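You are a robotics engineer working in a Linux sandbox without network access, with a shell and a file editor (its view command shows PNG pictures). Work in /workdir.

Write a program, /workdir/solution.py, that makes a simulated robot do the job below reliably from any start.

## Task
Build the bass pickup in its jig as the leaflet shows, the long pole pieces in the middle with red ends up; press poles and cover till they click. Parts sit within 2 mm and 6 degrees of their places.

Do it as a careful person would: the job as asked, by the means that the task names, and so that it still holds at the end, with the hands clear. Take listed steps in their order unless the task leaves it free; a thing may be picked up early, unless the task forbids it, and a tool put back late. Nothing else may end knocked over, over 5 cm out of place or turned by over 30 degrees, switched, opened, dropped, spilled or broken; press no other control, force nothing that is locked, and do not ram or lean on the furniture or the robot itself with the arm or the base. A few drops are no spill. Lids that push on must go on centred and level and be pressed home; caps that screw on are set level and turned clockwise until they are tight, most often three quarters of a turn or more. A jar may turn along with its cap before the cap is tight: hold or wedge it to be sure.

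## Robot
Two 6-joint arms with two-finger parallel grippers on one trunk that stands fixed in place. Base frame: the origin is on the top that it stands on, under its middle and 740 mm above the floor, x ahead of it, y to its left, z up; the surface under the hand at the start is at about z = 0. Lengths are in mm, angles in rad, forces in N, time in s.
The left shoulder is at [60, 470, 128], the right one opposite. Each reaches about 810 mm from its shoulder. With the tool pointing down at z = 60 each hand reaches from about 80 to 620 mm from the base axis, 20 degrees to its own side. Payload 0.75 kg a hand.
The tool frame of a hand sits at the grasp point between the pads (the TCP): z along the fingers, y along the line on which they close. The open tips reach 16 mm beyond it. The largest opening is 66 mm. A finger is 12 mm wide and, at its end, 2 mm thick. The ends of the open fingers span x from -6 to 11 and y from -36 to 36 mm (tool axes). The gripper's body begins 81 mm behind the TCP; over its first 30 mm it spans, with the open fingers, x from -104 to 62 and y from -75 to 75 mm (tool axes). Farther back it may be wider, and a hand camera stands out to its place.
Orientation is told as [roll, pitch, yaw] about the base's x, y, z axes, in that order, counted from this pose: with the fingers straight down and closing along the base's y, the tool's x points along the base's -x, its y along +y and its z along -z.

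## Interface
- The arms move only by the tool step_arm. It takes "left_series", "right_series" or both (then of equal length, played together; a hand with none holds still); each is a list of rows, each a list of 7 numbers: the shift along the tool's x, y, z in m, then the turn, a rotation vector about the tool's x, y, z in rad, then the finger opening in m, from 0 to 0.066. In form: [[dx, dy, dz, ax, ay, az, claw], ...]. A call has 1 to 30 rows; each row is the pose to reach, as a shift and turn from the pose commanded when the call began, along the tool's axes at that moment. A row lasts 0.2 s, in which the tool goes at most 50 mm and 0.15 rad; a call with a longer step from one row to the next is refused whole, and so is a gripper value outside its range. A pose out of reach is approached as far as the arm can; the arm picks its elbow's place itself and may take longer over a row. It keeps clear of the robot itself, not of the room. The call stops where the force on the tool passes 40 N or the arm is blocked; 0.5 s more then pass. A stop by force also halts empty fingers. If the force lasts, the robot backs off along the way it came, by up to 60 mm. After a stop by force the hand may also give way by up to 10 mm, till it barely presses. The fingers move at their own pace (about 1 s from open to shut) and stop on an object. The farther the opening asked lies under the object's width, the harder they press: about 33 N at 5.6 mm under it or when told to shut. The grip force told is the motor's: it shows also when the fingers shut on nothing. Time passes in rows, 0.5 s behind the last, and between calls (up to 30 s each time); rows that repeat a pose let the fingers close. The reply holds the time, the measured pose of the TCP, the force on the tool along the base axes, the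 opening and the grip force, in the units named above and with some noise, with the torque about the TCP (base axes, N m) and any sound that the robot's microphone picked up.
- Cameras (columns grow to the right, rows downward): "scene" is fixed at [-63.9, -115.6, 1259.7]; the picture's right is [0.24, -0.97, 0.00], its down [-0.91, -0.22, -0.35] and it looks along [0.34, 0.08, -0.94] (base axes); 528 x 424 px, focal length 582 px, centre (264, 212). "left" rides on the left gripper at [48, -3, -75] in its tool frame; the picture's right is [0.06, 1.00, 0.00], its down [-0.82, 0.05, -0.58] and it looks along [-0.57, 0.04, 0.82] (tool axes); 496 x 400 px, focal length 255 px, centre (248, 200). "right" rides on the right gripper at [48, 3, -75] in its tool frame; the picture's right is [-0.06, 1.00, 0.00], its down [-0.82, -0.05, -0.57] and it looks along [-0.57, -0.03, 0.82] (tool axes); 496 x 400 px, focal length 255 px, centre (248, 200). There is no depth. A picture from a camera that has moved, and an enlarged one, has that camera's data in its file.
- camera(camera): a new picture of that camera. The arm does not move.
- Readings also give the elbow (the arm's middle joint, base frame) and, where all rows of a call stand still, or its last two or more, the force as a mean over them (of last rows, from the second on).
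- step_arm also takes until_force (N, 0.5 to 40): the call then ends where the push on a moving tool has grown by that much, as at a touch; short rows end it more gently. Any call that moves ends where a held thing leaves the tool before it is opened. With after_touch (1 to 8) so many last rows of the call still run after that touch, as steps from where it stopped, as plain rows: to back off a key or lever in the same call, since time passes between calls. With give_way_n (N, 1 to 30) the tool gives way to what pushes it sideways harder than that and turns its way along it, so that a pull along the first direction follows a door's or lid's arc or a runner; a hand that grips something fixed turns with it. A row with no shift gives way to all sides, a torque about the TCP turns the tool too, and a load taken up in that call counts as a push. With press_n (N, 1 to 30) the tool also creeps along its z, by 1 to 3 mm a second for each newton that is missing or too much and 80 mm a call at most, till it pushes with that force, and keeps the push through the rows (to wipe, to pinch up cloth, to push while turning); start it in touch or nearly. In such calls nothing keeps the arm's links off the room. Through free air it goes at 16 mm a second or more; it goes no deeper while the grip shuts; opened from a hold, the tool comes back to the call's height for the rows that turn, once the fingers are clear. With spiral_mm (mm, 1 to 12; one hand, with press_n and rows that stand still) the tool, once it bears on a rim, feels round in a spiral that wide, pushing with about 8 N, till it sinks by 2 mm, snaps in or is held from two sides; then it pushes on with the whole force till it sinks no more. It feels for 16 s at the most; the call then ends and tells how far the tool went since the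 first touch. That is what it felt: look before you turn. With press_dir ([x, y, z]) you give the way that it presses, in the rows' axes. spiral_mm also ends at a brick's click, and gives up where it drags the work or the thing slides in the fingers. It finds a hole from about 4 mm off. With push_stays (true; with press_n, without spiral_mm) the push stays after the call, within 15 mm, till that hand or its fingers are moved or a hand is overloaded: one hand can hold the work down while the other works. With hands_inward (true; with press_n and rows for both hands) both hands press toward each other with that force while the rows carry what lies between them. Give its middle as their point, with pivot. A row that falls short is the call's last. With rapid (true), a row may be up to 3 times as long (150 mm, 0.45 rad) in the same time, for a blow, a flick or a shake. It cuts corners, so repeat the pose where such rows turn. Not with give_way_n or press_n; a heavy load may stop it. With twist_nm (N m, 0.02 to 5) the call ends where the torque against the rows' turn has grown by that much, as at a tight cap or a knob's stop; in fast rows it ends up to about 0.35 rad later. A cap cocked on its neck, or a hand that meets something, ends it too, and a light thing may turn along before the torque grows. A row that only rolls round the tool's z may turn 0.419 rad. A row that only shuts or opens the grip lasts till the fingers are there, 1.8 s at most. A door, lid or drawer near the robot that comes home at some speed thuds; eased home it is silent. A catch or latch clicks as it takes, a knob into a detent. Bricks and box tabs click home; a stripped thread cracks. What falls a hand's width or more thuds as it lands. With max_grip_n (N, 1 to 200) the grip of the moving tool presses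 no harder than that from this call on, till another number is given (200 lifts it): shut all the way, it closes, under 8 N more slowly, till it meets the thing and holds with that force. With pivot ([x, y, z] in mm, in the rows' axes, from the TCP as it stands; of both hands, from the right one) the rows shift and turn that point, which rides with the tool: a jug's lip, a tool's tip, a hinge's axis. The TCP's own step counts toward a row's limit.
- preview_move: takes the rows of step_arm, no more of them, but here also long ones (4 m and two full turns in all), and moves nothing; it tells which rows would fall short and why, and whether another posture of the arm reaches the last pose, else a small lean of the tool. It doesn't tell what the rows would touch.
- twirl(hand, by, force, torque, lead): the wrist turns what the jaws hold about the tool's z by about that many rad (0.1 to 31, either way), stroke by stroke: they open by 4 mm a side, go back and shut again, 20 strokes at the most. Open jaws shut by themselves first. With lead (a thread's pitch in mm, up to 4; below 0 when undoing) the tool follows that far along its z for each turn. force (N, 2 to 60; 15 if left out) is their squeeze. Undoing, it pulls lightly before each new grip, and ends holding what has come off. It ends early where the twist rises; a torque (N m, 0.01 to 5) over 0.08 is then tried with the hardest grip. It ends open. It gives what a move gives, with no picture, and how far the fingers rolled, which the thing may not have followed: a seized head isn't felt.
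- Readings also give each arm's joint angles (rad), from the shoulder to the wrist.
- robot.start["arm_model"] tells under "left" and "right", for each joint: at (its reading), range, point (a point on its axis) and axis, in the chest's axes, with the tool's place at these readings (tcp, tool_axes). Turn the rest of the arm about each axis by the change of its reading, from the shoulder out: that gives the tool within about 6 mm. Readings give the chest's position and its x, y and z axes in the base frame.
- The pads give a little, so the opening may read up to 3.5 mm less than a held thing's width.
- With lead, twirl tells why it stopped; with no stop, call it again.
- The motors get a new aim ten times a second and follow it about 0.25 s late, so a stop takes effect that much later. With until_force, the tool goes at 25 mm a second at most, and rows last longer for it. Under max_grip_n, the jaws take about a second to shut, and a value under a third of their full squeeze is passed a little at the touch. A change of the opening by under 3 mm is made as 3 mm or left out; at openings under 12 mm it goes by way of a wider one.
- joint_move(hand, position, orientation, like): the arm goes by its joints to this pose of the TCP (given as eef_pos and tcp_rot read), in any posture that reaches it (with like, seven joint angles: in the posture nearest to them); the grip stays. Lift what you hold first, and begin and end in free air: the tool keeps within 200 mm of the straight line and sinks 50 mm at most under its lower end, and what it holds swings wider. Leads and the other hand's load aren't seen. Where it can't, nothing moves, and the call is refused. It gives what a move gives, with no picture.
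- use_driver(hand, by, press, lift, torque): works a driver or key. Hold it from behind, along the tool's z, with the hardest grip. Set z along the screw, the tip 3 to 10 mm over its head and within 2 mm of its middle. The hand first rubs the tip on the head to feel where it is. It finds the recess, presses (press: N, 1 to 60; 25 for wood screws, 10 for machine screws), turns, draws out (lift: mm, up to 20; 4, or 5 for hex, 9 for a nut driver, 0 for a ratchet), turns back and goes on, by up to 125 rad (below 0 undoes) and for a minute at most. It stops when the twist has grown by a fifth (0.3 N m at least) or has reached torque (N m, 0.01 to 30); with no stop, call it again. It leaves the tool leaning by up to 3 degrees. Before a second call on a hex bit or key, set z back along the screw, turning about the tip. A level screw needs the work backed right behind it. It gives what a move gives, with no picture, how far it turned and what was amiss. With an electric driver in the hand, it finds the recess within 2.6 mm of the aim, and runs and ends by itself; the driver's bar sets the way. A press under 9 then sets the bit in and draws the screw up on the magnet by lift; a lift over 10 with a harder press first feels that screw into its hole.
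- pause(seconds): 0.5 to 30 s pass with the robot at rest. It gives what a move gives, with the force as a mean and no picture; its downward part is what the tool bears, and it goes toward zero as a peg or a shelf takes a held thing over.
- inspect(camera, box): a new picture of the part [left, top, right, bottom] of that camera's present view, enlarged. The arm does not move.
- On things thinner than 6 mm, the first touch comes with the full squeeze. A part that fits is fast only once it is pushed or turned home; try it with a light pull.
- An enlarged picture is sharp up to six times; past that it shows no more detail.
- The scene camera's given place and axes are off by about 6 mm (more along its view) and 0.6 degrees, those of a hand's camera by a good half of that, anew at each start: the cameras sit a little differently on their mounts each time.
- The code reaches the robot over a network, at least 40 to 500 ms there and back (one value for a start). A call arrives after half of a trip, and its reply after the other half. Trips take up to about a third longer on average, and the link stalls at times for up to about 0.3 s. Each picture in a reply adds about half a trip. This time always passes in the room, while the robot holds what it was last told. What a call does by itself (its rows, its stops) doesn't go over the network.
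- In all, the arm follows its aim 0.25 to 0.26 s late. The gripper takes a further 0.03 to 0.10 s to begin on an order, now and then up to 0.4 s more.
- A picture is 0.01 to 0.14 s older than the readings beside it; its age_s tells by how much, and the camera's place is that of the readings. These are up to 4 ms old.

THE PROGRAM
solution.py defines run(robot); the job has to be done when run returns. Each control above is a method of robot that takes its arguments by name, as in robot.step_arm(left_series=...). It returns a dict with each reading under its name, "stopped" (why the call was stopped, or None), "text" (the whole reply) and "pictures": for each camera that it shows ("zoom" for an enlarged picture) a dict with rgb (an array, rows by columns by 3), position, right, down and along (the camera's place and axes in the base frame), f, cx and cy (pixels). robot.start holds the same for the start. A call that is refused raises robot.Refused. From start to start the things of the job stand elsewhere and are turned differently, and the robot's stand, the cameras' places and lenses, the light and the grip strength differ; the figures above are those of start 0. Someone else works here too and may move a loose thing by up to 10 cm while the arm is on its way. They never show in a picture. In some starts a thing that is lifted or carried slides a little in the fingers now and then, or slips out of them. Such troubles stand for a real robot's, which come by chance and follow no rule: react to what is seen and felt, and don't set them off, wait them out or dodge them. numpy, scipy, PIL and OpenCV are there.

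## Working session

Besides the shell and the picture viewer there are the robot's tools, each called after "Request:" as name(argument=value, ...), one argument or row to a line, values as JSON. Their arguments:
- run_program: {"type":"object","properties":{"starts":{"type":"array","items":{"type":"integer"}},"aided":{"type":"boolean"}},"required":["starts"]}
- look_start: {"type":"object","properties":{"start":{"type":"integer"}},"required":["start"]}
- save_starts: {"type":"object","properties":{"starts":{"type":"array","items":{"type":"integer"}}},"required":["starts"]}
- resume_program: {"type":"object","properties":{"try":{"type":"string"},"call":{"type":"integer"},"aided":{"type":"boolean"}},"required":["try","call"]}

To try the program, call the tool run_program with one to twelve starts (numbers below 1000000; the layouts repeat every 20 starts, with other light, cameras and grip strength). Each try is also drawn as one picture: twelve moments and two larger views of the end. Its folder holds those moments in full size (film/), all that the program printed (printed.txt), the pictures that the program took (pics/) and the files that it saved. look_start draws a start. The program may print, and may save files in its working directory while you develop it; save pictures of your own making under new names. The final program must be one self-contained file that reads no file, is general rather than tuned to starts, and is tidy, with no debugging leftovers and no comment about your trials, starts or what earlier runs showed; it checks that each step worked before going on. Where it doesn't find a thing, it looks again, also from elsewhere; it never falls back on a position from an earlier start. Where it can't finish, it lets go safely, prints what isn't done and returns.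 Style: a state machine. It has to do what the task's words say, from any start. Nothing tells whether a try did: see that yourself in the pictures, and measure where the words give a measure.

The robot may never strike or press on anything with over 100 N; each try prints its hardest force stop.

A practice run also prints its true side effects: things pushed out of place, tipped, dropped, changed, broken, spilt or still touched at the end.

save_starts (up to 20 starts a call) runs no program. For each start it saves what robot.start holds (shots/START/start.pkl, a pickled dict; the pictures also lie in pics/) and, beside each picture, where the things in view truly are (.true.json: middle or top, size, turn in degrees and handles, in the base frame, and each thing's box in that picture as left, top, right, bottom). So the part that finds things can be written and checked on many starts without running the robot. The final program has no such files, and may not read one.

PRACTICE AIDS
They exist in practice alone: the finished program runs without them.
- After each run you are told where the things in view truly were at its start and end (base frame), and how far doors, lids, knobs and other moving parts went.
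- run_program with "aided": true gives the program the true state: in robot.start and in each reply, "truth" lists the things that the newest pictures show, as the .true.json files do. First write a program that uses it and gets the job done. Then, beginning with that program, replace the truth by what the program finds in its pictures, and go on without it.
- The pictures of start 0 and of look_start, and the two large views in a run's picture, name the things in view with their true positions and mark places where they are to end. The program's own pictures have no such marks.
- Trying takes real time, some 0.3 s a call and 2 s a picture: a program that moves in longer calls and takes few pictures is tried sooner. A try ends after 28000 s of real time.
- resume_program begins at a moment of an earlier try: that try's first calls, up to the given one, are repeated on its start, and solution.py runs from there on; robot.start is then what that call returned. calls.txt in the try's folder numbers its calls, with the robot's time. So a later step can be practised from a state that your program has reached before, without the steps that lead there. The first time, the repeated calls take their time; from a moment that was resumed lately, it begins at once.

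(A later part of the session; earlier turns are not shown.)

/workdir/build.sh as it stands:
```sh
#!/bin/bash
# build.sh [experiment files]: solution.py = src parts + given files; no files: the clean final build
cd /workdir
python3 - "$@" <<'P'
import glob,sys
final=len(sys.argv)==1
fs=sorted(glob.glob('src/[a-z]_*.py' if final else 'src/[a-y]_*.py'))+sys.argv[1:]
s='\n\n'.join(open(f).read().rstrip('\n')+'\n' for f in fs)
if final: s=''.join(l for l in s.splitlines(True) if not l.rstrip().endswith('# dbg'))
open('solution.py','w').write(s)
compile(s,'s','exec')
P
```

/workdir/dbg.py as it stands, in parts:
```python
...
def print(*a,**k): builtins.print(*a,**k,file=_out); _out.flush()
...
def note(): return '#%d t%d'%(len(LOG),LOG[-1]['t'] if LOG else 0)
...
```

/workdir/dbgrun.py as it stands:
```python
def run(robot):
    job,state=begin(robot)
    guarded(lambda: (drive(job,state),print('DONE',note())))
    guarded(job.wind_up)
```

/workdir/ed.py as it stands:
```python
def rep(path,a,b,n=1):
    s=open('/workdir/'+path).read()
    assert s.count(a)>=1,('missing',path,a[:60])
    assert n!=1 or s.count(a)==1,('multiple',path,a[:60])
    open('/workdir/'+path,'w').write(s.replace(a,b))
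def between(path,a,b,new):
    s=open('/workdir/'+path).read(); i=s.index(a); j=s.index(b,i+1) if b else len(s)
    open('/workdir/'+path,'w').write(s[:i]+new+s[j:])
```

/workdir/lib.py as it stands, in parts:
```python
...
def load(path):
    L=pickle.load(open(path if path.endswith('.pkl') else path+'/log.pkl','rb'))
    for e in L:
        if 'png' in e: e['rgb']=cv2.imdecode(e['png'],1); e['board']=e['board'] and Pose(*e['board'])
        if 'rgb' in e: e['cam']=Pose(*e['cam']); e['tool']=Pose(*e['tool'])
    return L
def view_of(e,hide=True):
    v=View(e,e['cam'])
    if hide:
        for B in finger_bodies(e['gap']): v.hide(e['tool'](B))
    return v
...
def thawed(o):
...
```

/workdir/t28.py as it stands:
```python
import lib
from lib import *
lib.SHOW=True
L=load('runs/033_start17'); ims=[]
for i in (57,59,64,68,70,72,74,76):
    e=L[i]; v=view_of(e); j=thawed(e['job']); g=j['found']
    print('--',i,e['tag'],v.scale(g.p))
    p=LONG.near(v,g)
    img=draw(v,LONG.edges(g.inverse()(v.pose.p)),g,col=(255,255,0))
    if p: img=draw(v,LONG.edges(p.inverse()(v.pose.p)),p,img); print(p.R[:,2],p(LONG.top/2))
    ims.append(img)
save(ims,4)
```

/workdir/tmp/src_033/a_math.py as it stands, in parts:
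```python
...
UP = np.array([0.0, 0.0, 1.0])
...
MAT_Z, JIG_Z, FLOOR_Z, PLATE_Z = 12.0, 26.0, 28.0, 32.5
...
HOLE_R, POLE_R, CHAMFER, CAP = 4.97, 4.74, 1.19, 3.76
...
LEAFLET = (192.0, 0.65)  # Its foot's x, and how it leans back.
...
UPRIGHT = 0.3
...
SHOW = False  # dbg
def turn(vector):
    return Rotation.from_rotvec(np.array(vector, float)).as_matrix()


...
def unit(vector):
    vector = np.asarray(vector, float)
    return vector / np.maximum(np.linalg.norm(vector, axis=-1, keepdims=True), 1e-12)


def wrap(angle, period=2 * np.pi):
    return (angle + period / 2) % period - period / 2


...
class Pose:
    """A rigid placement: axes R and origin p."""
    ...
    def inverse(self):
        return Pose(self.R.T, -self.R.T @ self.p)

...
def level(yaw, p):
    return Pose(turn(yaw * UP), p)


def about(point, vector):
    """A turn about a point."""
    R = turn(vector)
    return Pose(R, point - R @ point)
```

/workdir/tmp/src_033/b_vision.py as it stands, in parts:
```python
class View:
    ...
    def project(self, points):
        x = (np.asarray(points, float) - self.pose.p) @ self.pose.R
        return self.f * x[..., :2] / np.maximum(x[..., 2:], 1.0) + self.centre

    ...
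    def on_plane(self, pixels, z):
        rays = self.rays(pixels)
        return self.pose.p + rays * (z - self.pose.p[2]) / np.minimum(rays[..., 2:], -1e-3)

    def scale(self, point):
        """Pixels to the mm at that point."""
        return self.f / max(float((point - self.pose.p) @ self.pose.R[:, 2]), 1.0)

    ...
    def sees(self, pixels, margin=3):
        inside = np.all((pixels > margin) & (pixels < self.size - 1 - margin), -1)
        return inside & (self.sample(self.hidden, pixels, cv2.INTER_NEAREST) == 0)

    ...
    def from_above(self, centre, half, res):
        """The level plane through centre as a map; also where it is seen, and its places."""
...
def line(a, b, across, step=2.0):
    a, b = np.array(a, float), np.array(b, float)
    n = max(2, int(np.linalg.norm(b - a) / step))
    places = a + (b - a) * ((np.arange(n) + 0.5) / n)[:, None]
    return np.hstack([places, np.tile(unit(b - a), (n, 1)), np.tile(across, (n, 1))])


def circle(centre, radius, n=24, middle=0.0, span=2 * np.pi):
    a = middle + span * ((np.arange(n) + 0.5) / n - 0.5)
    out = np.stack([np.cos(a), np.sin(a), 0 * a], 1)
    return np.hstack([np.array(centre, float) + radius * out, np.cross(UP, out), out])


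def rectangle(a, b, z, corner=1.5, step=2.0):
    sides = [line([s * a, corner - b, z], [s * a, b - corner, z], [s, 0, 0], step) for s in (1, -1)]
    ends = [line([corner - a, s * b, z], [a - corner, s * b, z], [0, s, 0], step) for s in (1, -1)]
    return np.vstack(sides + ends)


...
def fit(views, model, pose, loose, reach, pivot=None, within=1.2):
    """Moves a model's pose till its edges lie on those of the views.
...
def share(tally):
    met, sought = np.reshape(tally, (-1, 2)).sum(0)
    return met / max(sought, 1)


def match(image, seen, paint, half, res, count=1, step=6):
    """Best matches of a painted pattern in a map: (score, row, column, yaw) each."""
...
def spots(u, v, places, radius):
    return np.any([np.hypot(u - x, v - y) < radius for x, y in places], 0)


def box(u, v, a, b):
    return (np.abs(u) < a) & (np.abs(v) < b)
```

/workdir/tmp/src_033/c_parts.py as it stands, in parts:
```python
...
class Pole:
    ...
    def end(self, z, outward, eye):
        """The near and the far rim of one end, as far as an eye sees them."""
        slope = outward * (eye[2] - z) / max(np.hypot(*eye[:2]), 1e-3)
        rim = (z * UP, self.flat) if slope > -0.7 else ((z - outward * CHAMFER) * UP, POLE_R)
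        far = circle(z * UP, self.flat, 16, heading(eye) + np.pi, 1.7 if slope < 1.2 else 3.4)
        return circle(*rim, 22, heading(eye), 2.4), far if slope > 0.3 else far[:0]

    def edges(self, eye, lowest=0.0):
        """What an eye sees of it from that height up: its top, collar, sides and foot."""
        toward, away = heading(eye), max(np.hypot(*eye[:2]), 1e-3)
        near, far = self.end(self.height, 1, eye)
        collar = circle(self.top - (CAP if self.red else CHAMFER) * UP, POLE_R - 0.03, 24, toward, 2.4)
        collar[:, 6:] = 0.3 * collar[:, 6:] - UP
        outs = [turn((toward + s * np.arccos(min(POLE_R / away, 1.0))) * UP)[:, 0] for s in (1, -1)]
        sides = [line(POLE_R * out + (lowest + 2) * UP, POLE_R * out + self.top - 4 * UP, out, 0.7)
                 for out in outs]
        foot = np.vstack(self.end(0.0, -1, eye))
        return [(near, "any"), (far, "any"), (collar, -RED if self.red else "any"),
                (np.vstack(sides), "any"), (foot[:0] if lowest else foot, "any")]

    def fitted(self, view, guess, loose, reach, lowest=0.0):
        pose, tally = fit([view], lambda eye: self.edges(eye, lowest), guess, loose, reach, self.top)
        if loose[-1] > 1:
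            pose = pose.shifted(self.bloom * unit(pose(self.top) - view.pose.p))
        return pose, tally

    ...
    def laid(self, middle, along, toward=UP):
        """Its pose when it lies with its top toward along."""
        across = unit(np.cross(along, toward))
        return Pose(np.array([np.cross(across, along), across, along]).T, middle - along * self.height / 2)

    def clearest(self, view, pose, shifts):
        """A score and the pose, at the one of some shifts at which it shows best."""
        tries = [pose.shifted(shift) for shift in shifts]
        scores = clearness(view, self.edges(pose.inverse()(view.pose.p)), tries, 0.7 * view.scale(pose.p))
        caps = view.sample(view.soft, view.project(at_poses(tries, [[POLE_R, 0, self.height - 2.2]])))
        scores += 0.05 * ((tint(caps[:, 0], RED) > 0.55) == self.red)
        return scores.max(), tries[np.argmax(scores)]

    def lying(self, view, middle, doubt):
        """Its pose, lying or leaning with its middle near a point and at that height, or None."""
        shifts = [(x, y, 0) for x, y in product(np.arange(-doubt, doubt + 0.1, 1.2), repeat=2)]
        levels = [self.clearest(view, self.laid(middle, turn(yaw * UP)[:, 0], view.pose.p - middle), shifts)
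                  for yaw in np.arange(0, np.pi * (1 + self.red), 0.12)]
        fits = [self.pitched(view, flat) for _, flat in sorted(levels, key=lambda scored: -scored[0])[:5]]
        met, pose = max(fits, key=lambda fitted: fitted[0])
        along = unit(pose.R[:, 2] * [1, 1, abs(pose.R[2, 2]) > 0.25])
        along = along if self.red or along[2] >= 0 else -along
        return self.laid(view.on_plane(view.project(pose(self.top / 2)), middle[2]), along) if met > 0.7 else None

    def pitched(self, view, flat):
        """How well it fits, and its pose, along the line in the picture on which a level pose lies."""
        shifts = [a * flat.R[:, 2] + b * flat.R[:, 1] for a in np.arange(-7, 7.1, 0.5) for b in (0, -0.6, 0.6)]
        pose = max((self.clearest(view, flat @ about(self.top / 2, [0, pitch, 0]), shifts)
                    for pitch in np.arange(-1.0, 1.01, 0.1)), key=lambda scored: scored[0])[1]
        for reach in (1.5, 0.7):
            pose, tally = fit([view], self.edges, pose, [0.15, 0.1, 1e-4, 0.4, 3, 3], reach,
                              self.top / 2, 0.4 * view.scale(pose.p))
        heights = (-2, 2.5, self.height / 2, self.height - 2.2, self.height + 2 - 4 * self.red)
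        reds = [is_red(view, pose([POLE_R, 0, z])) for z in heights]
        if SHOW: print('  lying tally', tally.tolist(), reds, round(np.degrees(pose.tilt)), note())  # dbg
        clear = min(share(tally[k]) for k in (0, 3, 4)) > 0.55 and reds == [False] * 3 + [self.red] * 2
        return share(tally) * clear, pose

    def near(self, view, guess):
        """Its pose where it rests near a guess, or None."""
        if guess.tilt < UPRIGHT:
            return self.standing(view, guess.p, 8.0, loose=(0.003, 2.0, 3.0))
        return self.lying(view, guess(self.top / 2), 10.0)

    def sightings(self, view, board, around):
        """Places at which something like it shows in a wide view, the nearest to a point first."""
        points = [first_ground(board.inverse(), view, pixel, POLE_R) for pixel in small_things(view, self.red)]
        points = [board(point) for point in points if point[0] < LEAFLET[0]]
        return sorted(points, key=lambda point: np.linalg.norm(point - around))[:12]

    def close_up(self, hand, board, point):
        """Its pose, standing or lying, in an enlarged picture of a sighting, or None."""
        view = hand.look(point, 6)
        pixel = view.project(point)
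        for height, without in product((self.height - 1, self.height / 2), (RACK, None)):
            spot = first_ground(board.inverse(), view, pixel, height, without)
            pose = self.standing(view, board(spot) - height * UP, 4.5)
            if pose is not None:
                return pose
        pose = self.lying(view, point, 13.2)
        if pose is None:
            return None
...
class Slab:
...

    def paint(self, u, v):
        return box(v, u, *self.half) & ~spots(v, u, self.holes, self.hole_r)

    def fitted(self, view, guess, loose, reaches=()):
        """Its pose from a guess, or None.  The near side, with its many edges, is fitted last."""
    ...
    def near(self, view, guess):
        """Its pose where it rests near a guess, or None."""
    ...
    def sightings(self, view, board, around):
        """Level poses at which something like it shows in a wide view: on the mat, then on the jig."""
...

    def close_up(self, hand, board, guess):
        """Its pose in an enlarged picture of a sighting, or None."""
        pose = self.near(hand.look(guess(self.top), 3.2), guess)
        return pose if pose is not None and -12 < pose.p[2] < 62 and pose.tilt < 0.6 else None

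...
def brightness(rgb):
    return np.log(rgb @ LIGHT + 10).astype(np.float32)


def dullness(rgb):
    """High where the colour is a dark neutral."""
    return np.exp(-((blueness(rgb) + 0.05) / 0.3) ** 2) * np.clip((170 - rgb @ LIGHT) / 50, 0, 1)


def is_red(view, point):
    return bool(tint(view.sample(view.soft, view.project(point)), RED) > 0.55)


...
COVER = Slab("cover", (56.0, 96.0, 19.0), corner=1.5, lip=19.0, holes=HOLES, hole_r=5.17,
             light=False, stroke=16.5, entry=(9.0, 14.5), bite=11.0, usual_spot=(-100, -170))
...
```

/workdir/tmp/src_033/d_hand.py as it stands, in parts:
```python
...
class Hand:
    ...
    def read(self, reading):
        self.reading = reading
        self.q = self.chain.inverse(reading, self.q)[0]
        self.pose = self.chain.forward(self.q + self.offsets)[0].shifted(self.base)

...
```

```bash
cd /workdir && (time python3 t23.py) 2>&1 | tail -32 > tmp/t23_old.txt; python3 - <<'E'
from ed import *
f='src/c_parts.py'
rep(f,'''        foot = np.vstack(self.end(0.0, -1, eye))
''','''        bevel = circle(CHAMFER * UP, POLE_R - 0.03, 12, toward, 2.4)
        foot = np.vstack([*self.end(0.0, -1, eye), bevel if eye[2] < 0.4 * away else bevel[:0]])
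''')
between(f,'    def lying(','    def near(self, view, guess):\n        """Its pose where it rests near a guess, or None."""\n        if guess.tilt < UPRIGHT','''    def lying(self, view, middle, doubt):
        """Its pose, lying or leaning with its middle near a point and at that height, or None."""
        shifts = [(x, y, 0) for x, y in product(np.arange(-doubt, doubt + 0.1, 1.2), repeat=2)]
        levels = [self.clearest(view, self.laid(middle, turn(yaw * UP)[:, 0], view.pose.p - middle), shifts)
                  for yaw in np.arange(0, np.pi * (1 + self.red), 0.12)]
        fits = [self.pitched(view, flat, most)
                for _, flat in sorted(levels, key=lambda scored: -scored[0])[:5] for most in (0.0, 1.0)]
        met, pose = max(fits, key=lambda fitted: fitted[0] - 0.1 * min(4 * abs(fitted[1].R[2, 2]), 1))
        along = unit(pose.R[:, 2] * [1, 1, abs(pose.R[2, 2]) > 0.25])
        along = along if self.red or along[2] >= 0 else -along
        return self.laid(view.on_plane(view.project(pose(self.top / 2)), middle[2]), along) if met > 0.7 else None

    def pitched(self, view, flat, most):
        """How well it fits, and its pose, pitched that much at most along the line of a level pose."""
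        shifts = [a * flat.R[:, 2] + b * flat.R[:, 1] for a in np.arange(-7, 7.1, 0.5) for b in (0, -0.6, 0.6)]
        pose = max((self.clearest(view, flat @ about(self.top / 2, [0, pitch, 0]), shifts)
                    for pitch in np.arange(-most, most + 0.01, 0.1)), key=lambda scored: scored[0])[1]
        for reach in (0.7 + 0.8 * most, 0.7):
            pose, tally = fit([view], self.edges, pose, [0.15, 0.01 + 0.09 * most, 1e-4, 0.4, 3, 3], reach,
                              self.top / 2, 0.4 * view.scale(pose.p))
        heights = (-2, 2.5, self.height / 2, self.height - 2.2, self.height + 2 - 4 * self.red)
        reds = [is_red(view, pose([POLE_R, 0, z])) for z in heights]
        if SHOW: print('  lying tally', tally.tolist(), reds, round(np.degrees(pose.tilt)), note())  # dbg
        clear = min(share(tally[k]) for k in (0, 3, 4)) > 0.55 and reds == [False] * 3 + [self.red] * 2
        return share(tally) * clear, pose

''')
E
python3 t28.py | grep -v tally; cp tmp/m.png tmp/m1.png; (time python3 t23.py) 2>&1 | tail -32 > tmp/t23_new.txt; paste -d'|' <(cut -c1-75 tmp/t23_old.txt) <(cut -c1-75 tmp/t23_new.txt) | column -t -s'|'; grep '^{' tmp/t23_*.txt
```

```text
-- 57 take 8.34814592706187
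[-0.31 -0.95  0.  ] [469.26  86.17  16.74]
-- 59 take 8.66653806111198
[-0.32 -0.95  0.  ] [470.26  85.74  16.74]
-- 64 take 8.656720258068047
[-0.02  1.   -0.  ] [275.76 145.57  15.28]
-- 68 take 8.603418477014271
[0.06 1.   0.  ] [275.88 145.57  16.74]
-- 70 take 8.671082163024035
[0.02 1.   0.  ] [275.41 145.58  16.74]
-- 72 take 8.562624128431837
[0.02 1.   0.  ] [275.5  145.55  16.74]
-- 74 take 8.665755461257953
[ 0.  1. -0.] [275.49 145.59  16.74]
-- 76 take 8.504511035043288
[0.02 1.   0.  ] [275.55 145.78  16.74]
tmp/t23_new.txt:{('s', 45): (np.int64(2), 3), ('l', 0): (np.int64(15), 23), ('s', 0): (np.int64(9), 11), ('s', 90): (np.int64(10), 11), ('l', 135): (np.int64(0), 1), ('l', 90): (np.int64(7), 7)}
tmp/t23_old.txt:{('s', 45): (np.int64(2), 3), ('l', 0): (np.int64(15), 23), ('s', 0): (np.int64(9), 11), ('s', 90): (np.int64(10), 11), ('l', 135): (np.int64(0), 1), ('l', 90): (np.int64(7), 7)}bash: column: command not found
```

View /workdir/tmp/m1.png

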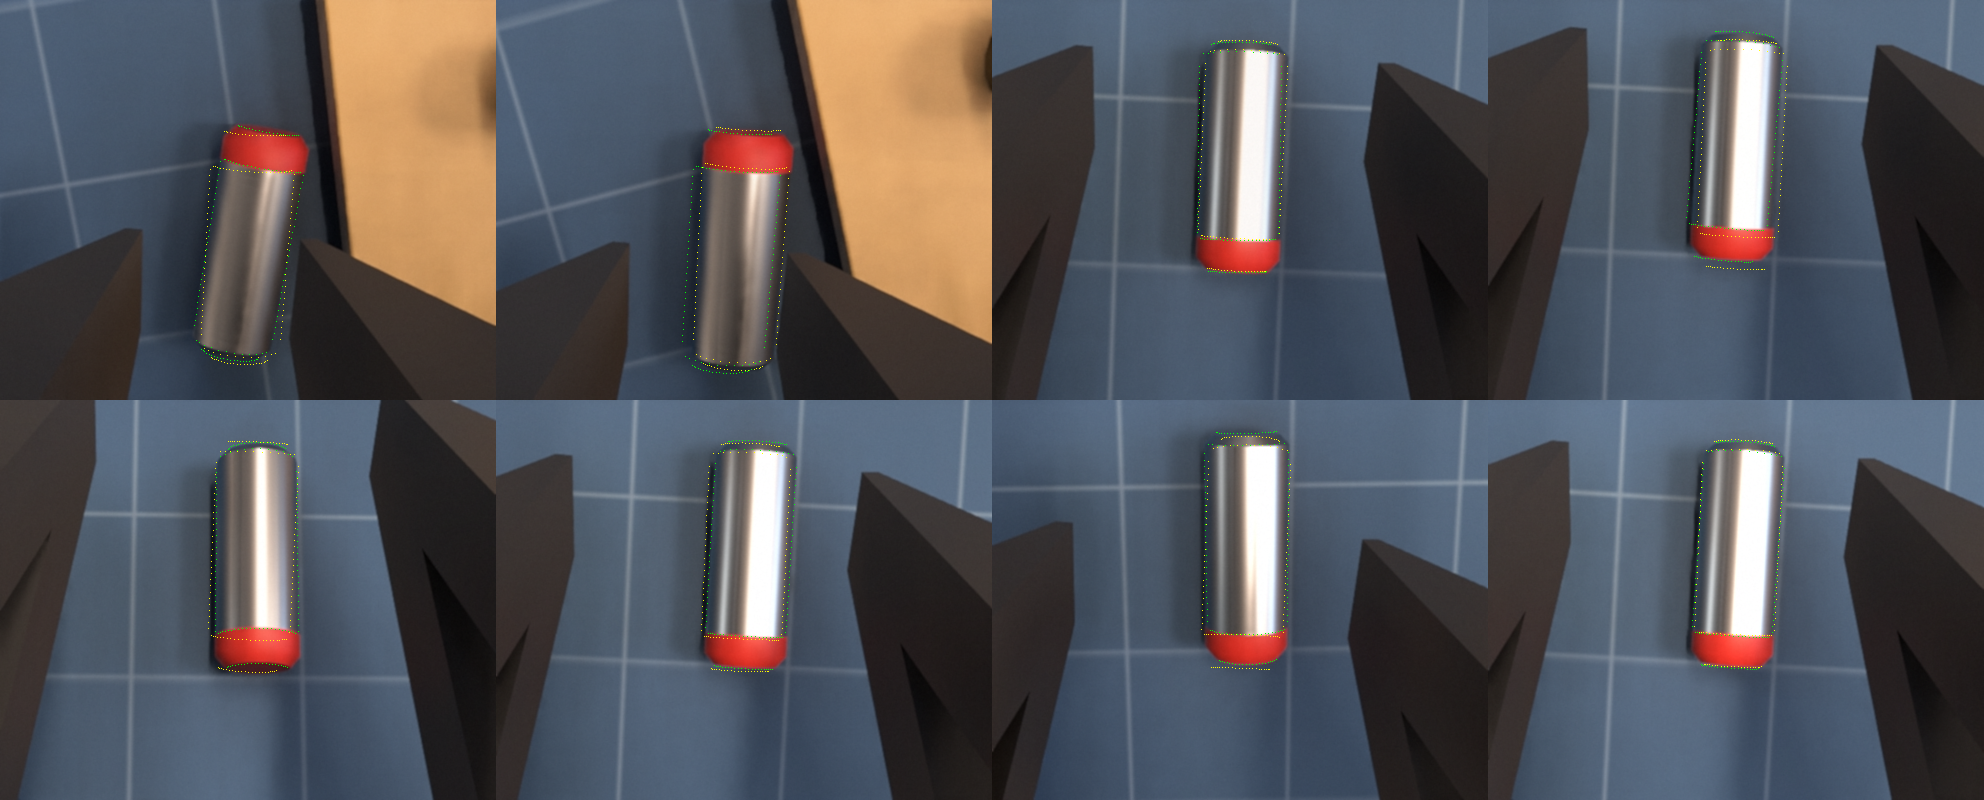

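```bash
cd /workdir && python3 - <<'E'
from ed import *
f='src/c_parts.py'
rep(f,'''        bevel = circle(CHAMFER * UP, POLE_R - 0.03, 12, toward, 2.4)
        foot = np.vstack([*self.end(0.0, -1, eye), bevel if eye[2] < 0.4 * away else bevel[:0]])
''','''        foot = np.vstack(self.end(0.0, -1, eye))
        if eye[2] < 0.4 * away + self.height:
            foot = np.vstack([foot, circle(CHAMFER * UP, POLE_R - 0.03, 12, toward, 2.4)])
            caps = [line(*(POLE_R * out + self.top - z * UP for z in (CAP, CHAMFER)), out, 0.16) for out in outs]
            collar = np.vstack([collar] + caps * self.red)
''')
between(f,'''    def sightings(self, view, board, around):
        """Level poses''','''    def close_up(self, hand, board, guess):''','''    def sightings(self, view, board, around):
        """Level poses at which its outline or its holes show in a wide view: on the mat, then on the jig."""
        poses = []
        for middle, floor, half in ((around, MAT_Z, (260, 260)), (board.p, 45.0, (90, 110))):
            image, seen, places = view.from_above([*middle[:2], floor + self.height], half, 0.6)
            if seen.sum() < 3000:
                continue
            cues = [(brightness(image), self.paint, 5, 0.62)] if self.light else [
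                (brightness(image), self.paint, -3, 0.62), (dullness(image), self.outline, 5, 0.5),
                (-brightness(image), self.outline, 5, 0.6)]
            for shade, paint, margin, least in cues:
                found = match(shade, seen, paint, np.add(self.half[::-1], margin), 0.6, half[0] // 85)
                poses += [level(yaw + np.pi / 2, places[row, column] - self.top)
                          for score, row, column, yaw in found if score > least]
        return [pose for pose in poses if board.inverse()(pose.p)[0] < LEAFLET[0]]

''')
rep(f,'''    def paint(self, u, v):
        return box(v, u, *self.half) & ~spots(v, u, self.holes, self.hole_r)
''','''    def outline(self, u, v):
        return box(v, u, *self.half)

    def paint(self, u, v):
        return self.outline(u, v) & ~spots(v, u, self.holes, self.hole_r)
''')
E
python3 t28.py | grep -v tally; cp tmp/m.png tmp/m1.png
cat > t27.py <<'E'
from lib import *
import sys
D=pickle.load(open('tmp/findset.pkl','rb'))
def get(d):
    e=dict(d['e']); e['rgb']=cv2.imdecode(e['png'],1); e['cam']=Pose(*e['cam']); e['tool']=Pose(*e['tool']); return e,view_of(e),thawed(d['part']),Pose(*d['truth'])
for d in D:
    if sys.argv[1] not in d['part']: continue
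    e,v,part,T=get(d)
    if d['run'].endswith('033_start9') and part is COVER: T=level(np.pi/2,[258,-300,12])
    vis=np.mean(v.sees(v.project(T(rectangle(*part.half,part.height,1,4)[:,:3]))))
    if vis<0.8: continue
    mid=v.on_plane(v.size*[.5,.25],MAT_Z)
    image,seen,places=v.from_above([*mid[:2],MAT_Z+part.height],(260,260),0.6)
    out=[]
    for name,shade,paint,half in (('holes',brightness(image),part.paint,-3),('dull',dullness(image),part.outline,5),('dark',-brightness(image),part.outline,5)):
        f=match(shade,seen,paint,np.add(part.half[::-1],half),0.6,4)
        r=[(k,s) for k,(s,r,c,y) in enumerate(f) if np.hypot(*(places[r,c]-T.p)[:2])<18 and abs(wrap(y+np.pi/2-T.yaw,np.pi))<0.15]
        o=max([s for k,(s,*_) in enumerate(f) if not r or k!=r[0][0]])
        out.append('%s %s o %.2f'%(name,'%d %.2f'%r[0] if r else '- ----',o))
    print('%s %d '%(d['run'][5:],d['i'])+' | '.join(out))
E
python3 t27.py COVER
```

```text
-- 57 take 8.34814592706187
[-0.31 -0.95  0.  ] [469.26  86.17  16.74]
-- 59 take 8.66653806111198
[-0.31 -0.95  0.  ] [469.03  85.53  16.74]
-- 64 take 8.656720258068047
[0.02 1.   0.  ] [275.4  145.55  15.28]
-- 68 take 8.603418477014271
[0.02 1.   0.  ] [275.61 145.55  16.74]
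-- 70 take 8.671082163024035
[0.02 1.   0.  ] [275.4  145.59  16.74]
-- 72 take 8.562624128431837
[0.02 1.   0.  ] [275.47 145.77  16.74]
-- 74 take 8.665755461257953
[ 0.01  1.   -0.  ] [275.51 145.62  16.74]
-- 76 take 8.504511035043288
[0.01 1.   0.  ] [275.51 145.66  16.74]
031_start2 165 holes 0 0.78 o 0.54 | dull 0 0.80 o 0.40 | dark - ---- o 0.62
031_start3 168 holes 0 0.83 o 0.49 | dull 0 0.89 o 0.39 | dark - ---- o 0.65
031_start7 223 holes 0 0.76 o 0.52 | dull 0 0.76 o 0.38 | dark - ---- o 0.60
033_start0 151 holes 0 0.77 o 0.36 | dull 0 0.84 o 0.33 | dark - ---- o 0.63
033_start1 159 holes 0 0.78 o 0.60 | dull 0 0.69 o 0.39 | dark - ---- o 0.64
033_start10 168 holes 0 0.77 o 0.59 | dull 0 0.80 o 0.36 | dark - ---- o 0.60
033_start14 160 holes 0 0.50 o 0.34 | dull 0 0.59 o 0.38 | dark 0 0.71 o 0.63
033_start18 162 holes 0 0.66 o 0.37 | dull 0 0.78 o 0.52 | dark 0 0.75 o 0.66
033_start18 174 holes 0 0.82 o 0.68 | dull 0 0.78 o 0.60 | dark 0 0.68 o 0.64
033_start5 150 holes 0 0.82 o 0.47 | dull - ---- o 0.48 | dark - ---- o 0.62
033_start7 159 holes 0 0.76 o 0.51 | dull 0 0.74 o 0.33 | dark - ---- o 0.60
033_start7 160 holes 0 0.90 o 0.34 | dull 0 0.88 o 0.58 | dark 0 0.62 o 0.57
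033_start8 158 holes 0 0.77 o 0.49 | dull 0 0.92 o 0.55 | dark - ---- o 0.59
033_start9 170 holes - ---- o 0.78 | dull - ---- o 0.59 | dark - ---- o 0.62
033_start9 171 holes 2 0.32 o 0.90 | dull - ---- o 0.69 | dark - ---- o 0.71
033_start9 186 holes - ---- o 0.75 | dull - ---- o 0.59 | dark - ---- o 0.62
033_start9 187 holes 2 0.33 o 0.87 | dull - ---- o 0.69 | dark - ---- o 0.71
```

View /workdir/tmp/m1.png

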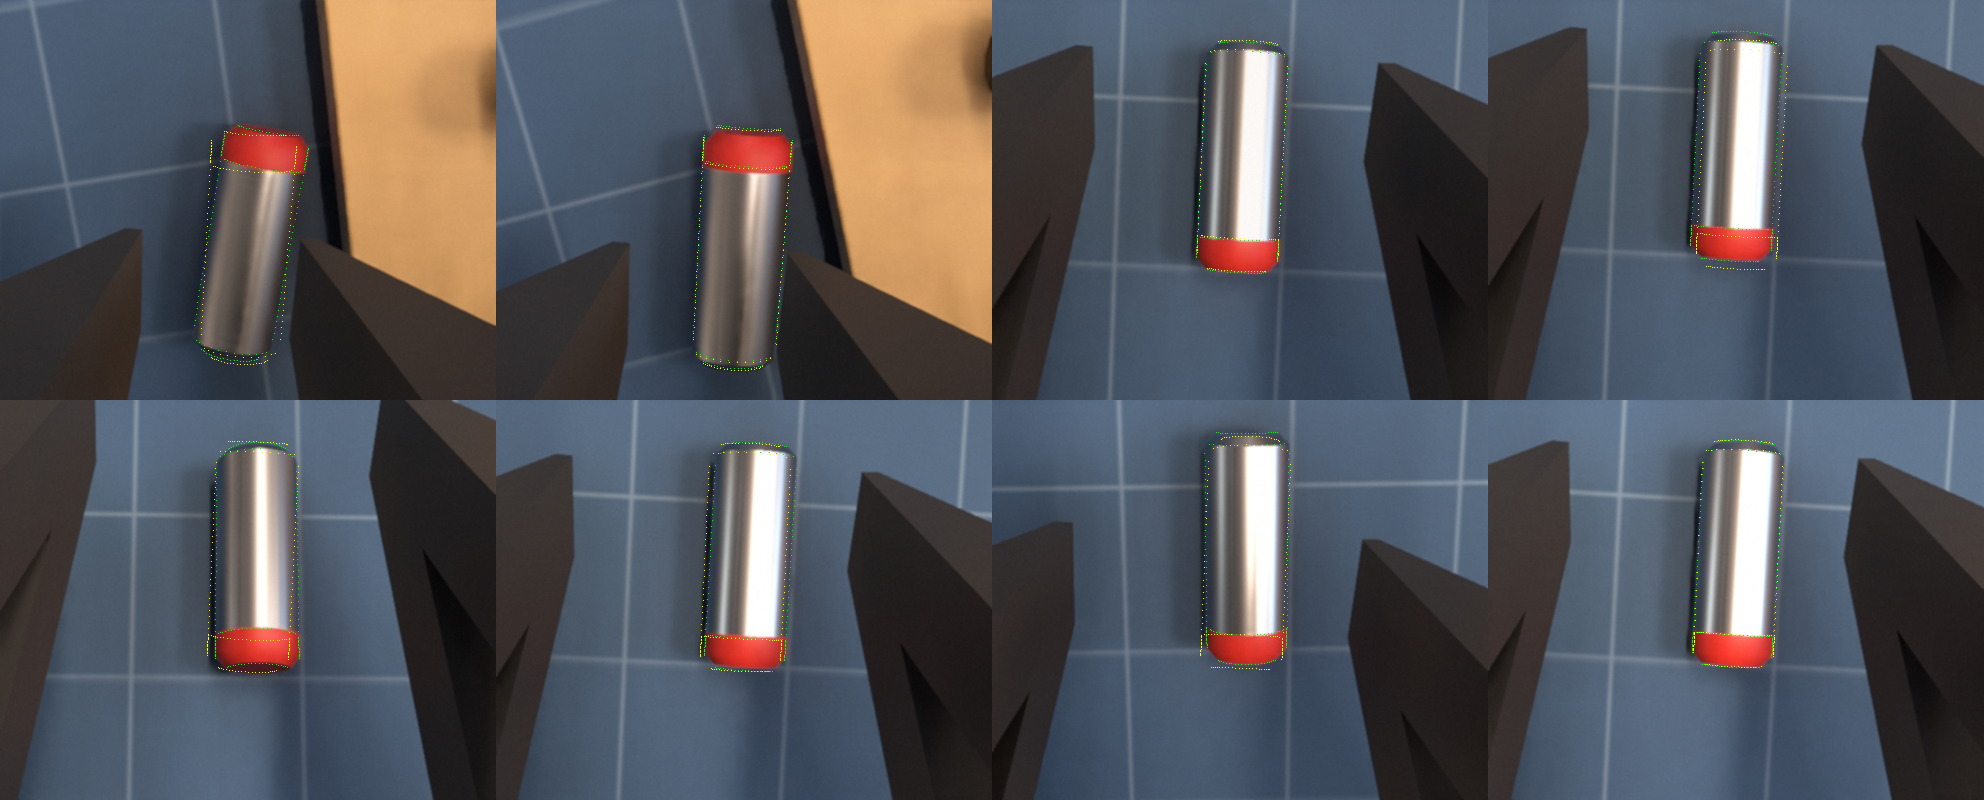

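```bash
cd /workdir && python3 - <<'E'
from ed import *
f='src/c_parts.py'
between(f,'''            cues = [(brightness(image), self.paint, 5, 0.62)]''','''        return [pose for pose in poses if board''','''            cues = [(brightness(image), self.paint, 5)] if self.light else [
                (brightness(image), self.paint, -3), (dullness(image), self.outline, 5)]
            found = [hit for shade, paint, margin in cues
                     for hit in match(shade, seen, paint, np.add(self.half[::-1], margin), 0.6, half[0] // 85)]
            poses += [level(yaw + np.pi / 2, places[row, column] - self.top)
                      for score, row, column, yaw in sorted(found, reverse=True) if score > 0.5]
''')
E
cat > t25.py <<'E'
from lib import *
L=load('runs/033_start9')
for i in (170,171,172,174,180):
    e=L[i]; v=view_of(e); b=e['board']
    print(i,[(b.inverse()(p.p)[:2].round().tolist(),round(p.yaw-b.yaw,2)) for p in COVER.sightings(v,b,b([-100,-170,MAT_Z]))])
E
python3 t25.py; for a in "9 8" "18 8" "18 10" "0 9"; do set -- $a; echo "== $a"; awk "/PART $2 /,/PART $(($2+1)) /" runs/033_start$1/dbg.txt | grep -v 'slab tally' | cut -c1-260; done
```

```text
170 [([-80.0, -236.0], 1.58), ([-76.0, -234.0], 1.58)]
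171 [([-79.0, -234.0], 1.58), ([-78.0, -232.0], 1.58), ([-240.0, -349.0], -2.3), ([-215.0, -407.0], -3.13)]
172 [([1.0, 11.0], -3.13), ([-58.0, -233.0], 1.58), ([55.0, 26.0], -3.13)]
174 [([-80.0, -239.0], 1.58), ([-48.0, -237.0], 1.68), ([-236.0, -416.0], 1.47)]
180 []
== 9 8
PART 8 coil #142 t1045
 fix right [3.66 2.49 0.24] #143 t1054
 hold right lean -0.00 [0.  0.  5.5] 5.0 at [  56.   -142.04   12.18] tilt 1.9 #144 t1054
-0.6/5  grasp [ 0.27 -0.38  0.  ] 0.6 #145 t1070
  slid [-0.01  0.05  2.92] -0.0 #148 t1100
 hover [-3.41  3.58  0.  ] 20.9 askew 0.021 #148 t1100
  ADRIFT stopped in row 2 (right hand): the held thing left the tool; the commanded pose is now the measured one ['time: 1103.8', "right joints allow a turn about the tool's z of: [3.665, -2.269]", 'stopped in row 2 (right hand): the held thing left the tool; 
 LOST #149 t1112
 hold right lean 0.62 [0.  0.  8.5] 5.0 at [134.42  54.97  10.37] tilt 0.3 #152 t1118
-2.4/1 -0.5/1  grasp [-0.03 -0.3   0.  ] 0.5 #153 t1127
 hover [ 0.69 -1.2   0.  ] 21.0 askew 0.015 #156 t1167
 aim [-0.49 -0.32] 3.0 askew 0.019 -1.1/4 -0.5/4 0.6/4 1.5/5 1.8/5 4.6/4 5.9/5 7.4/4 8.8/5 10.4/6 12.5/6 IN 12.5 [-0.05  0.01] [3.7 0.8 5.5] #158 t1177
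 placed [ 0.26  0.03 -0.63] tilt 0.4 #160 t1205
PART 9 coil #160 t1205
== 18 8
PART 8 coil #133 t796
 fix right [ 3.41  2.26 -1.62] #134 t801
 hold right lean -0.00 [0.  0.  5.5] 5.0 at [  62.75 -208.95   11.83] tilt 1.8 #135 t801
0.0/6  grasp [ 0.1  -0.21  0.  ] -0.0 #136 t813
  ADRIFT stopped in row 1 (right hand): the held thing left the tool; the commanded pose is now the measured one ['time: 831.1', "right joints allow a turn about the tool's z of: [3.142, -2.967]", 'stopped in row 1 (right hand): the held thing left the tool; t
 LOST #136 t813
 fix right [-4.1   0.92  1.64] #137 t836
 hold right lean -0.00 [0.  0.  5.5] 5.0 at [136.81 -26.1   12.28] tilt 0.8 #138 t836
0.4/2  grasp [-0.75 -0.48  0.  ] -0.4 #139 t844
 hover [ 0.92 -2.47  0.  ] 23.2 askew 0.013 #142 t873
 aim [-0.16 -0.09] 1.7 askew 0.008 -1.0/5 -0.5/5 0.3/4 1.6/6 2.7/6 4.2/6 5.8/5 7.6/4 9.7/4 10.6/5 12.9/4 IN 12.9 [-0.03 -0.48] [-0.8 -1.3  4.1] #144 t883
 placed [-0.5  -0.01  0.58] tilt 0.4 #146 t908
PART 9 coil #146 t908
== 18 10
PART 10 cover #156 t983
 hold right lean -0.00 [0. 0. 8.] 5.0 at [ -59.94 -265.48   11.11] tilt 12.3 #161 t994
  GONE #162 t1006
 hold right lean -0.00 [0. 0. 8.] 5.0 at [ -24.45 -332.92    0.51] tilt 0.2 #164 t1012
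-0.7/7  grasp [ 0.27 -0.4   0.  ] 0.7 #165 t1023
  ADRIFT stopped in row 4 (right hand): the held thing left the tool; the commanded pose is now the measured one ['time: 1044.0', "right joints allow a turn about the tool's z of: [4.189, -1.92]", 'stopped in row 4 (right hand): the held thing left the tool; t
 LOST #167 t1048
 hold right lean -0.00 [0. 0. 8.] 5.0 at [ -34.53 -294.6     7.9 ] tilt 7.5 #176 t1077
0.1/7  grasp [0.23 0.02 0.  ] -0.1 #177 t1088
 hover [ 0.87 -1.36  0.  ] 21.6 askew 0.010 #180 t1116
 aim [-0.62 -0.05] 2.8 askew 0.012 -0.7/5 1.5/4 2.3/5 3.9/5 6.3/4 7.0/5 8.3/5 8.7/6 11.0/5 11.9/7 12.3/9 13.8/4 15.5/12 IN 15.5 [-0.1   0.48] [ 1.3  5.2 12.2] #182 t1122
 placed [-0.37  0.08  1.18] tilt 0.1 #184 t1147
-1.2/5(-0.1,-0.3) -0.5/16(0.2,0.0) -0.5/14(0.3,0.2) -0.4/14(0.2,-0.2) -0.3/18(0.1,-0.3) -0.3/17(-0.0,-0.3)  [heard: snap right_series] 0.8/19(-0.4,-0.3) CLICK [-0.4  -0.29] [-4.3 -5.4 18.6] #185 t1156
 placed [-0.13  0.46 -0.02] tilt 0.1 #187 t1174
DONE #187 t1174
== 0 9
PART 9 coil #138 t800
 no fix [[0, 1], [0, 0], [14, 306], [247, 313]] #139 t805
 fix right [-6.63 -1.25  0.77] #139 t805
 hold right lean -0.00 [  0.  -19.    5.5] 5.0 at [ 47.71 -89.81  13.27] tilt 1.7 #140 t805
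  again (array([7.76, 2.33, 0.  ]), 31.75859964076946) 0.012797522536515478
-0.1/5  grasp [-0.17 -1.05  0.  ] 0.1 #142 t826
  slid [1.36 0.16 0.64] -0.7 #143 t847
 no fix [[0, 0], [0, 0], [2, 105], [86, 87]] #144 t854
 fix right [ 5.94  0.24 -1.84] #144 t854
  slid [-0.77 -0.11  1.95] -4.5 #145 t854
 hover [5.18 3.21 0.  ] 15.7 askew 0.054 #145 t854
 hover [-0.2  -1.74  0.  ] 23.3 askew 0.004 #147 t860
 aim [-0.66  0.19] 0.9 askew 0.013 0.2/2 0.4/4 2.0/4 3.3/4 4.3/4 5.2/4 8.0/3 8.1/1 8.2/3 8.4/1 10.1/0 10.4/3 11.9/3 12.1/6 12.4/6 IN 12.4 [0.49 0.26] [1.9 2.6 5.7] #149 t873
 placed [0.18 0.16 0.24] tilt 1.9 #151 t893
PART 10 cover #151 t893
```

```bash
cd /workdir && cat t11.py; cat t20.py; python3 t11.py 033 | grep -v "^ *[0-9]* [0-7] 0 .*top" | cut -c1-120
```

```text
import re,glob,sys,numpy as np
np.set_printoptions(precision=2,suppress=True,linewidth=190)
rows=[]
for d in sorted(glob.glob('runs/%s_start*'%sys.argv[1])):
    T=re.sub(r'\[heard.*?\]','',open(d+'/dbg.txt').read())
    for p in T.split('PART ')[1:]:
        k=int(p.split()[0])
        if 'pole' not in p.split('\n')[0]: continue
        for n,m in enumerate(re.finditer(r' aim \[(.*?)\] (\S+) askew (\S+) (.*?)IN (\S+) \[(.*?)\] \[(.*?)\].*\n(  .*\n)*?(  top .*| MISS)',p)):
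            tr=[tuple(map(float,x.split('/'))) for x in m[4].split()]
            print(d.split('start')[1].rjust(2),k,n,'aim',np.array(m[1].split(),float),'IN',m[5],np.array(m[6].split(),float),'F',np.array(m[7].split(),float).round(0),'n',len(tr),m[9].strip()[:48].replace('array',''))
from lib import *
import sys,io,contextlib
for run in sys.argv[1:]:
    L=load('runs/'+run); print(run)
    for i,e in enumerate(L[:-1]):
        j=thawed(e['job'])
        if e['tag']=='insert' and L[i+1]['tag']=='check' and isinstance(j['part'],Pole):
            part=j['part']; H=j['held']; B=j['board'].inverse(); P=B@e['tool']@H; v=view_of(e)
            Q=part.in_hand(v,e['tool']@H,e['tool'].R[:,1],lowest=10.0)
            Q=Q and B@Q
            print(i,part.name[0],'held axis',H.R[:,2],'p',H.p,'| foot',P.p-j['place'],'top',P(part.top)-j['place']-part.top,'| new',Q and (Q.p-j['place'],Q(part.top)-j['place']-part.top))
 1 5 1 aim [-0.15  0.58] IN 3.0 [0.27 0.06] F [  9. -15.  -0.] n 10 top (([0.1 , 1.38, 2.2 ]), 5.5)
10 6 0 aim [-0.19  0.18] IN 0.5 [ 0.13 -0.33] F [ 5. -6. 12.] n 4 MISS
10 6 1 aim [0.1  0.82] IN 3.0 [-0.15 -0.73] F [ 6. -9.  4.] n 12 top (([-0.11,  0.11,  1.51]), 1.2)
 5 4 0 aim [ 0.23 -0.15] IN 1.7 [ 1.16 -0.64] F [  6. -10.  13.] n 19 MISS
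 5 4 1 aim [0.18 0.69] IN 3.3 [-0.86 -0.58] F [ 12. -19.   2.] n 10 top (([-1.08,  0.86,  1.4 ]), 2.3)
 9 1 0 aim [0.88 0.2 ] IN 1.8 [ 0.48 -2.22] F [  9. -14.  11.] n 9 MISS
 9 1 1 aim [-0.55  0.43] IN 3.7 [ 0.09 -0.91] F [  9. -15.   4.] n 13 top (([-0.13, -0.54,  0.6 ]), 1.2)
 9 3 0 aim [0.09 0.6 ] IN 1.5 [ 0.69 -1.03] F [ 5. -4. 12.] n 12 MISS
 9 3 1 aim [-1.03  0.24] IN 3.7 [ 0.4  -0.55] F [ 2. -4.  6.] n 5 top (([ 0.4 , -0.35,  0.64]), 0.7)
 9 7 0 aim [-0.1   0.55] IN 1.0 [ 1.07 -0.98] F [ 5. -4. 13.] n 4 MISS
 9 7 1 aim [-0.31 -0.42] IN 3.5 [ 0.01 -0.15] F [ 2. -1.  6.] n 4 top (([-0.12,  0.35,  0.82]), 1.1)
```

```bash
cd /workdir && cat > t29.py <<'E'
# per start: mean in-hole offset (foot relative to hole, base axes) of the first-try insertions
import re,glob,sys,numpy as np
np.set_printoptions(precision=2,suppress=True,linewidth=190)
A=[];M=0
for d in sorted(glob.glob('runs/%s_start*'%sys.argv[1])):
    T=re.sub(r'\[heard.*?\]','',open(d+'/dbg.txt').read()); r=[]
    for p in T.split('PART ')[1:]:
        if 'pole' not in p.split('\n')[0]: continue
        m=re.search(r' aim \[(.*?)\] (\S+) askew (\S+) (.*?)IN (\S+) \[(.*?)\] \[(.*?)\].*\n(  .*\n)*?(  top .*| MISS)',p)
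        if m and 'MISS' not in m[9]: r.append(np.r_[np.array(m[6].split(),float),np.array(m[1].split(),float),len(m[4].split())])
        elif m: M+=1
    r=np.array(r); A+=list(r); print(d[9:],len(r),r.mean(0),r.std(0))
print(len(A),M,np.mean(A,0),np.std(A,0))
E
python3 t29.py 033; ./build.sh dbg.py dbgrun.py
```

```text
start0 8 [-0.18 -0.13  0.03  0.39  9.25] [0.18 0.41 0.5  0.24 3.15]
start1 8 [ 0.07 -0.41  0.15  0.1   9.  ] [0.25 0.24 0.6  0.32 2.69]
start10 7 [-0.28 -0.3   0.02 -0.   11.14] [0.38 0.34 0.24 0.47 8.25]
start14 8 [-0.06 -0.05 -0.29  0.31  8.88] [0.23 0.55 0.55 0.36 3.3 ]
start17 3 [-0.24 -0.39  0.06  0.03 11.  ] [0.27 0.09 0.19 0.33 2.16]
start18 8 [ 0.13 -0.25  0.24  0.47  9.25] [0.23 0.3  0.45 0.32 3.7 ]
start5 7 [-0.04 -0.14  0.26  0.52  8.86] [0.4  0.31 0.4  0.37 4.12]
start7 8 [ 0.17 -0.15 -0.02 -0.03  9.38] [0.35 0.47 0.61 0.62 3.04]
start8 8 [ 0.08 -0.34  0.06  0.24  7.  ] [0.36 0.17 0.38 0.31 2.83]
start9 5 [-0.22 -0.02 -0.08  0.27 14.  ] [0.36 0.34 0.52 0.27 9.21]
70 5 [-0.03 -0.21  0.05  0.24  9.5 ] [0.34 0.38 0.5  0.43 4.92]
```

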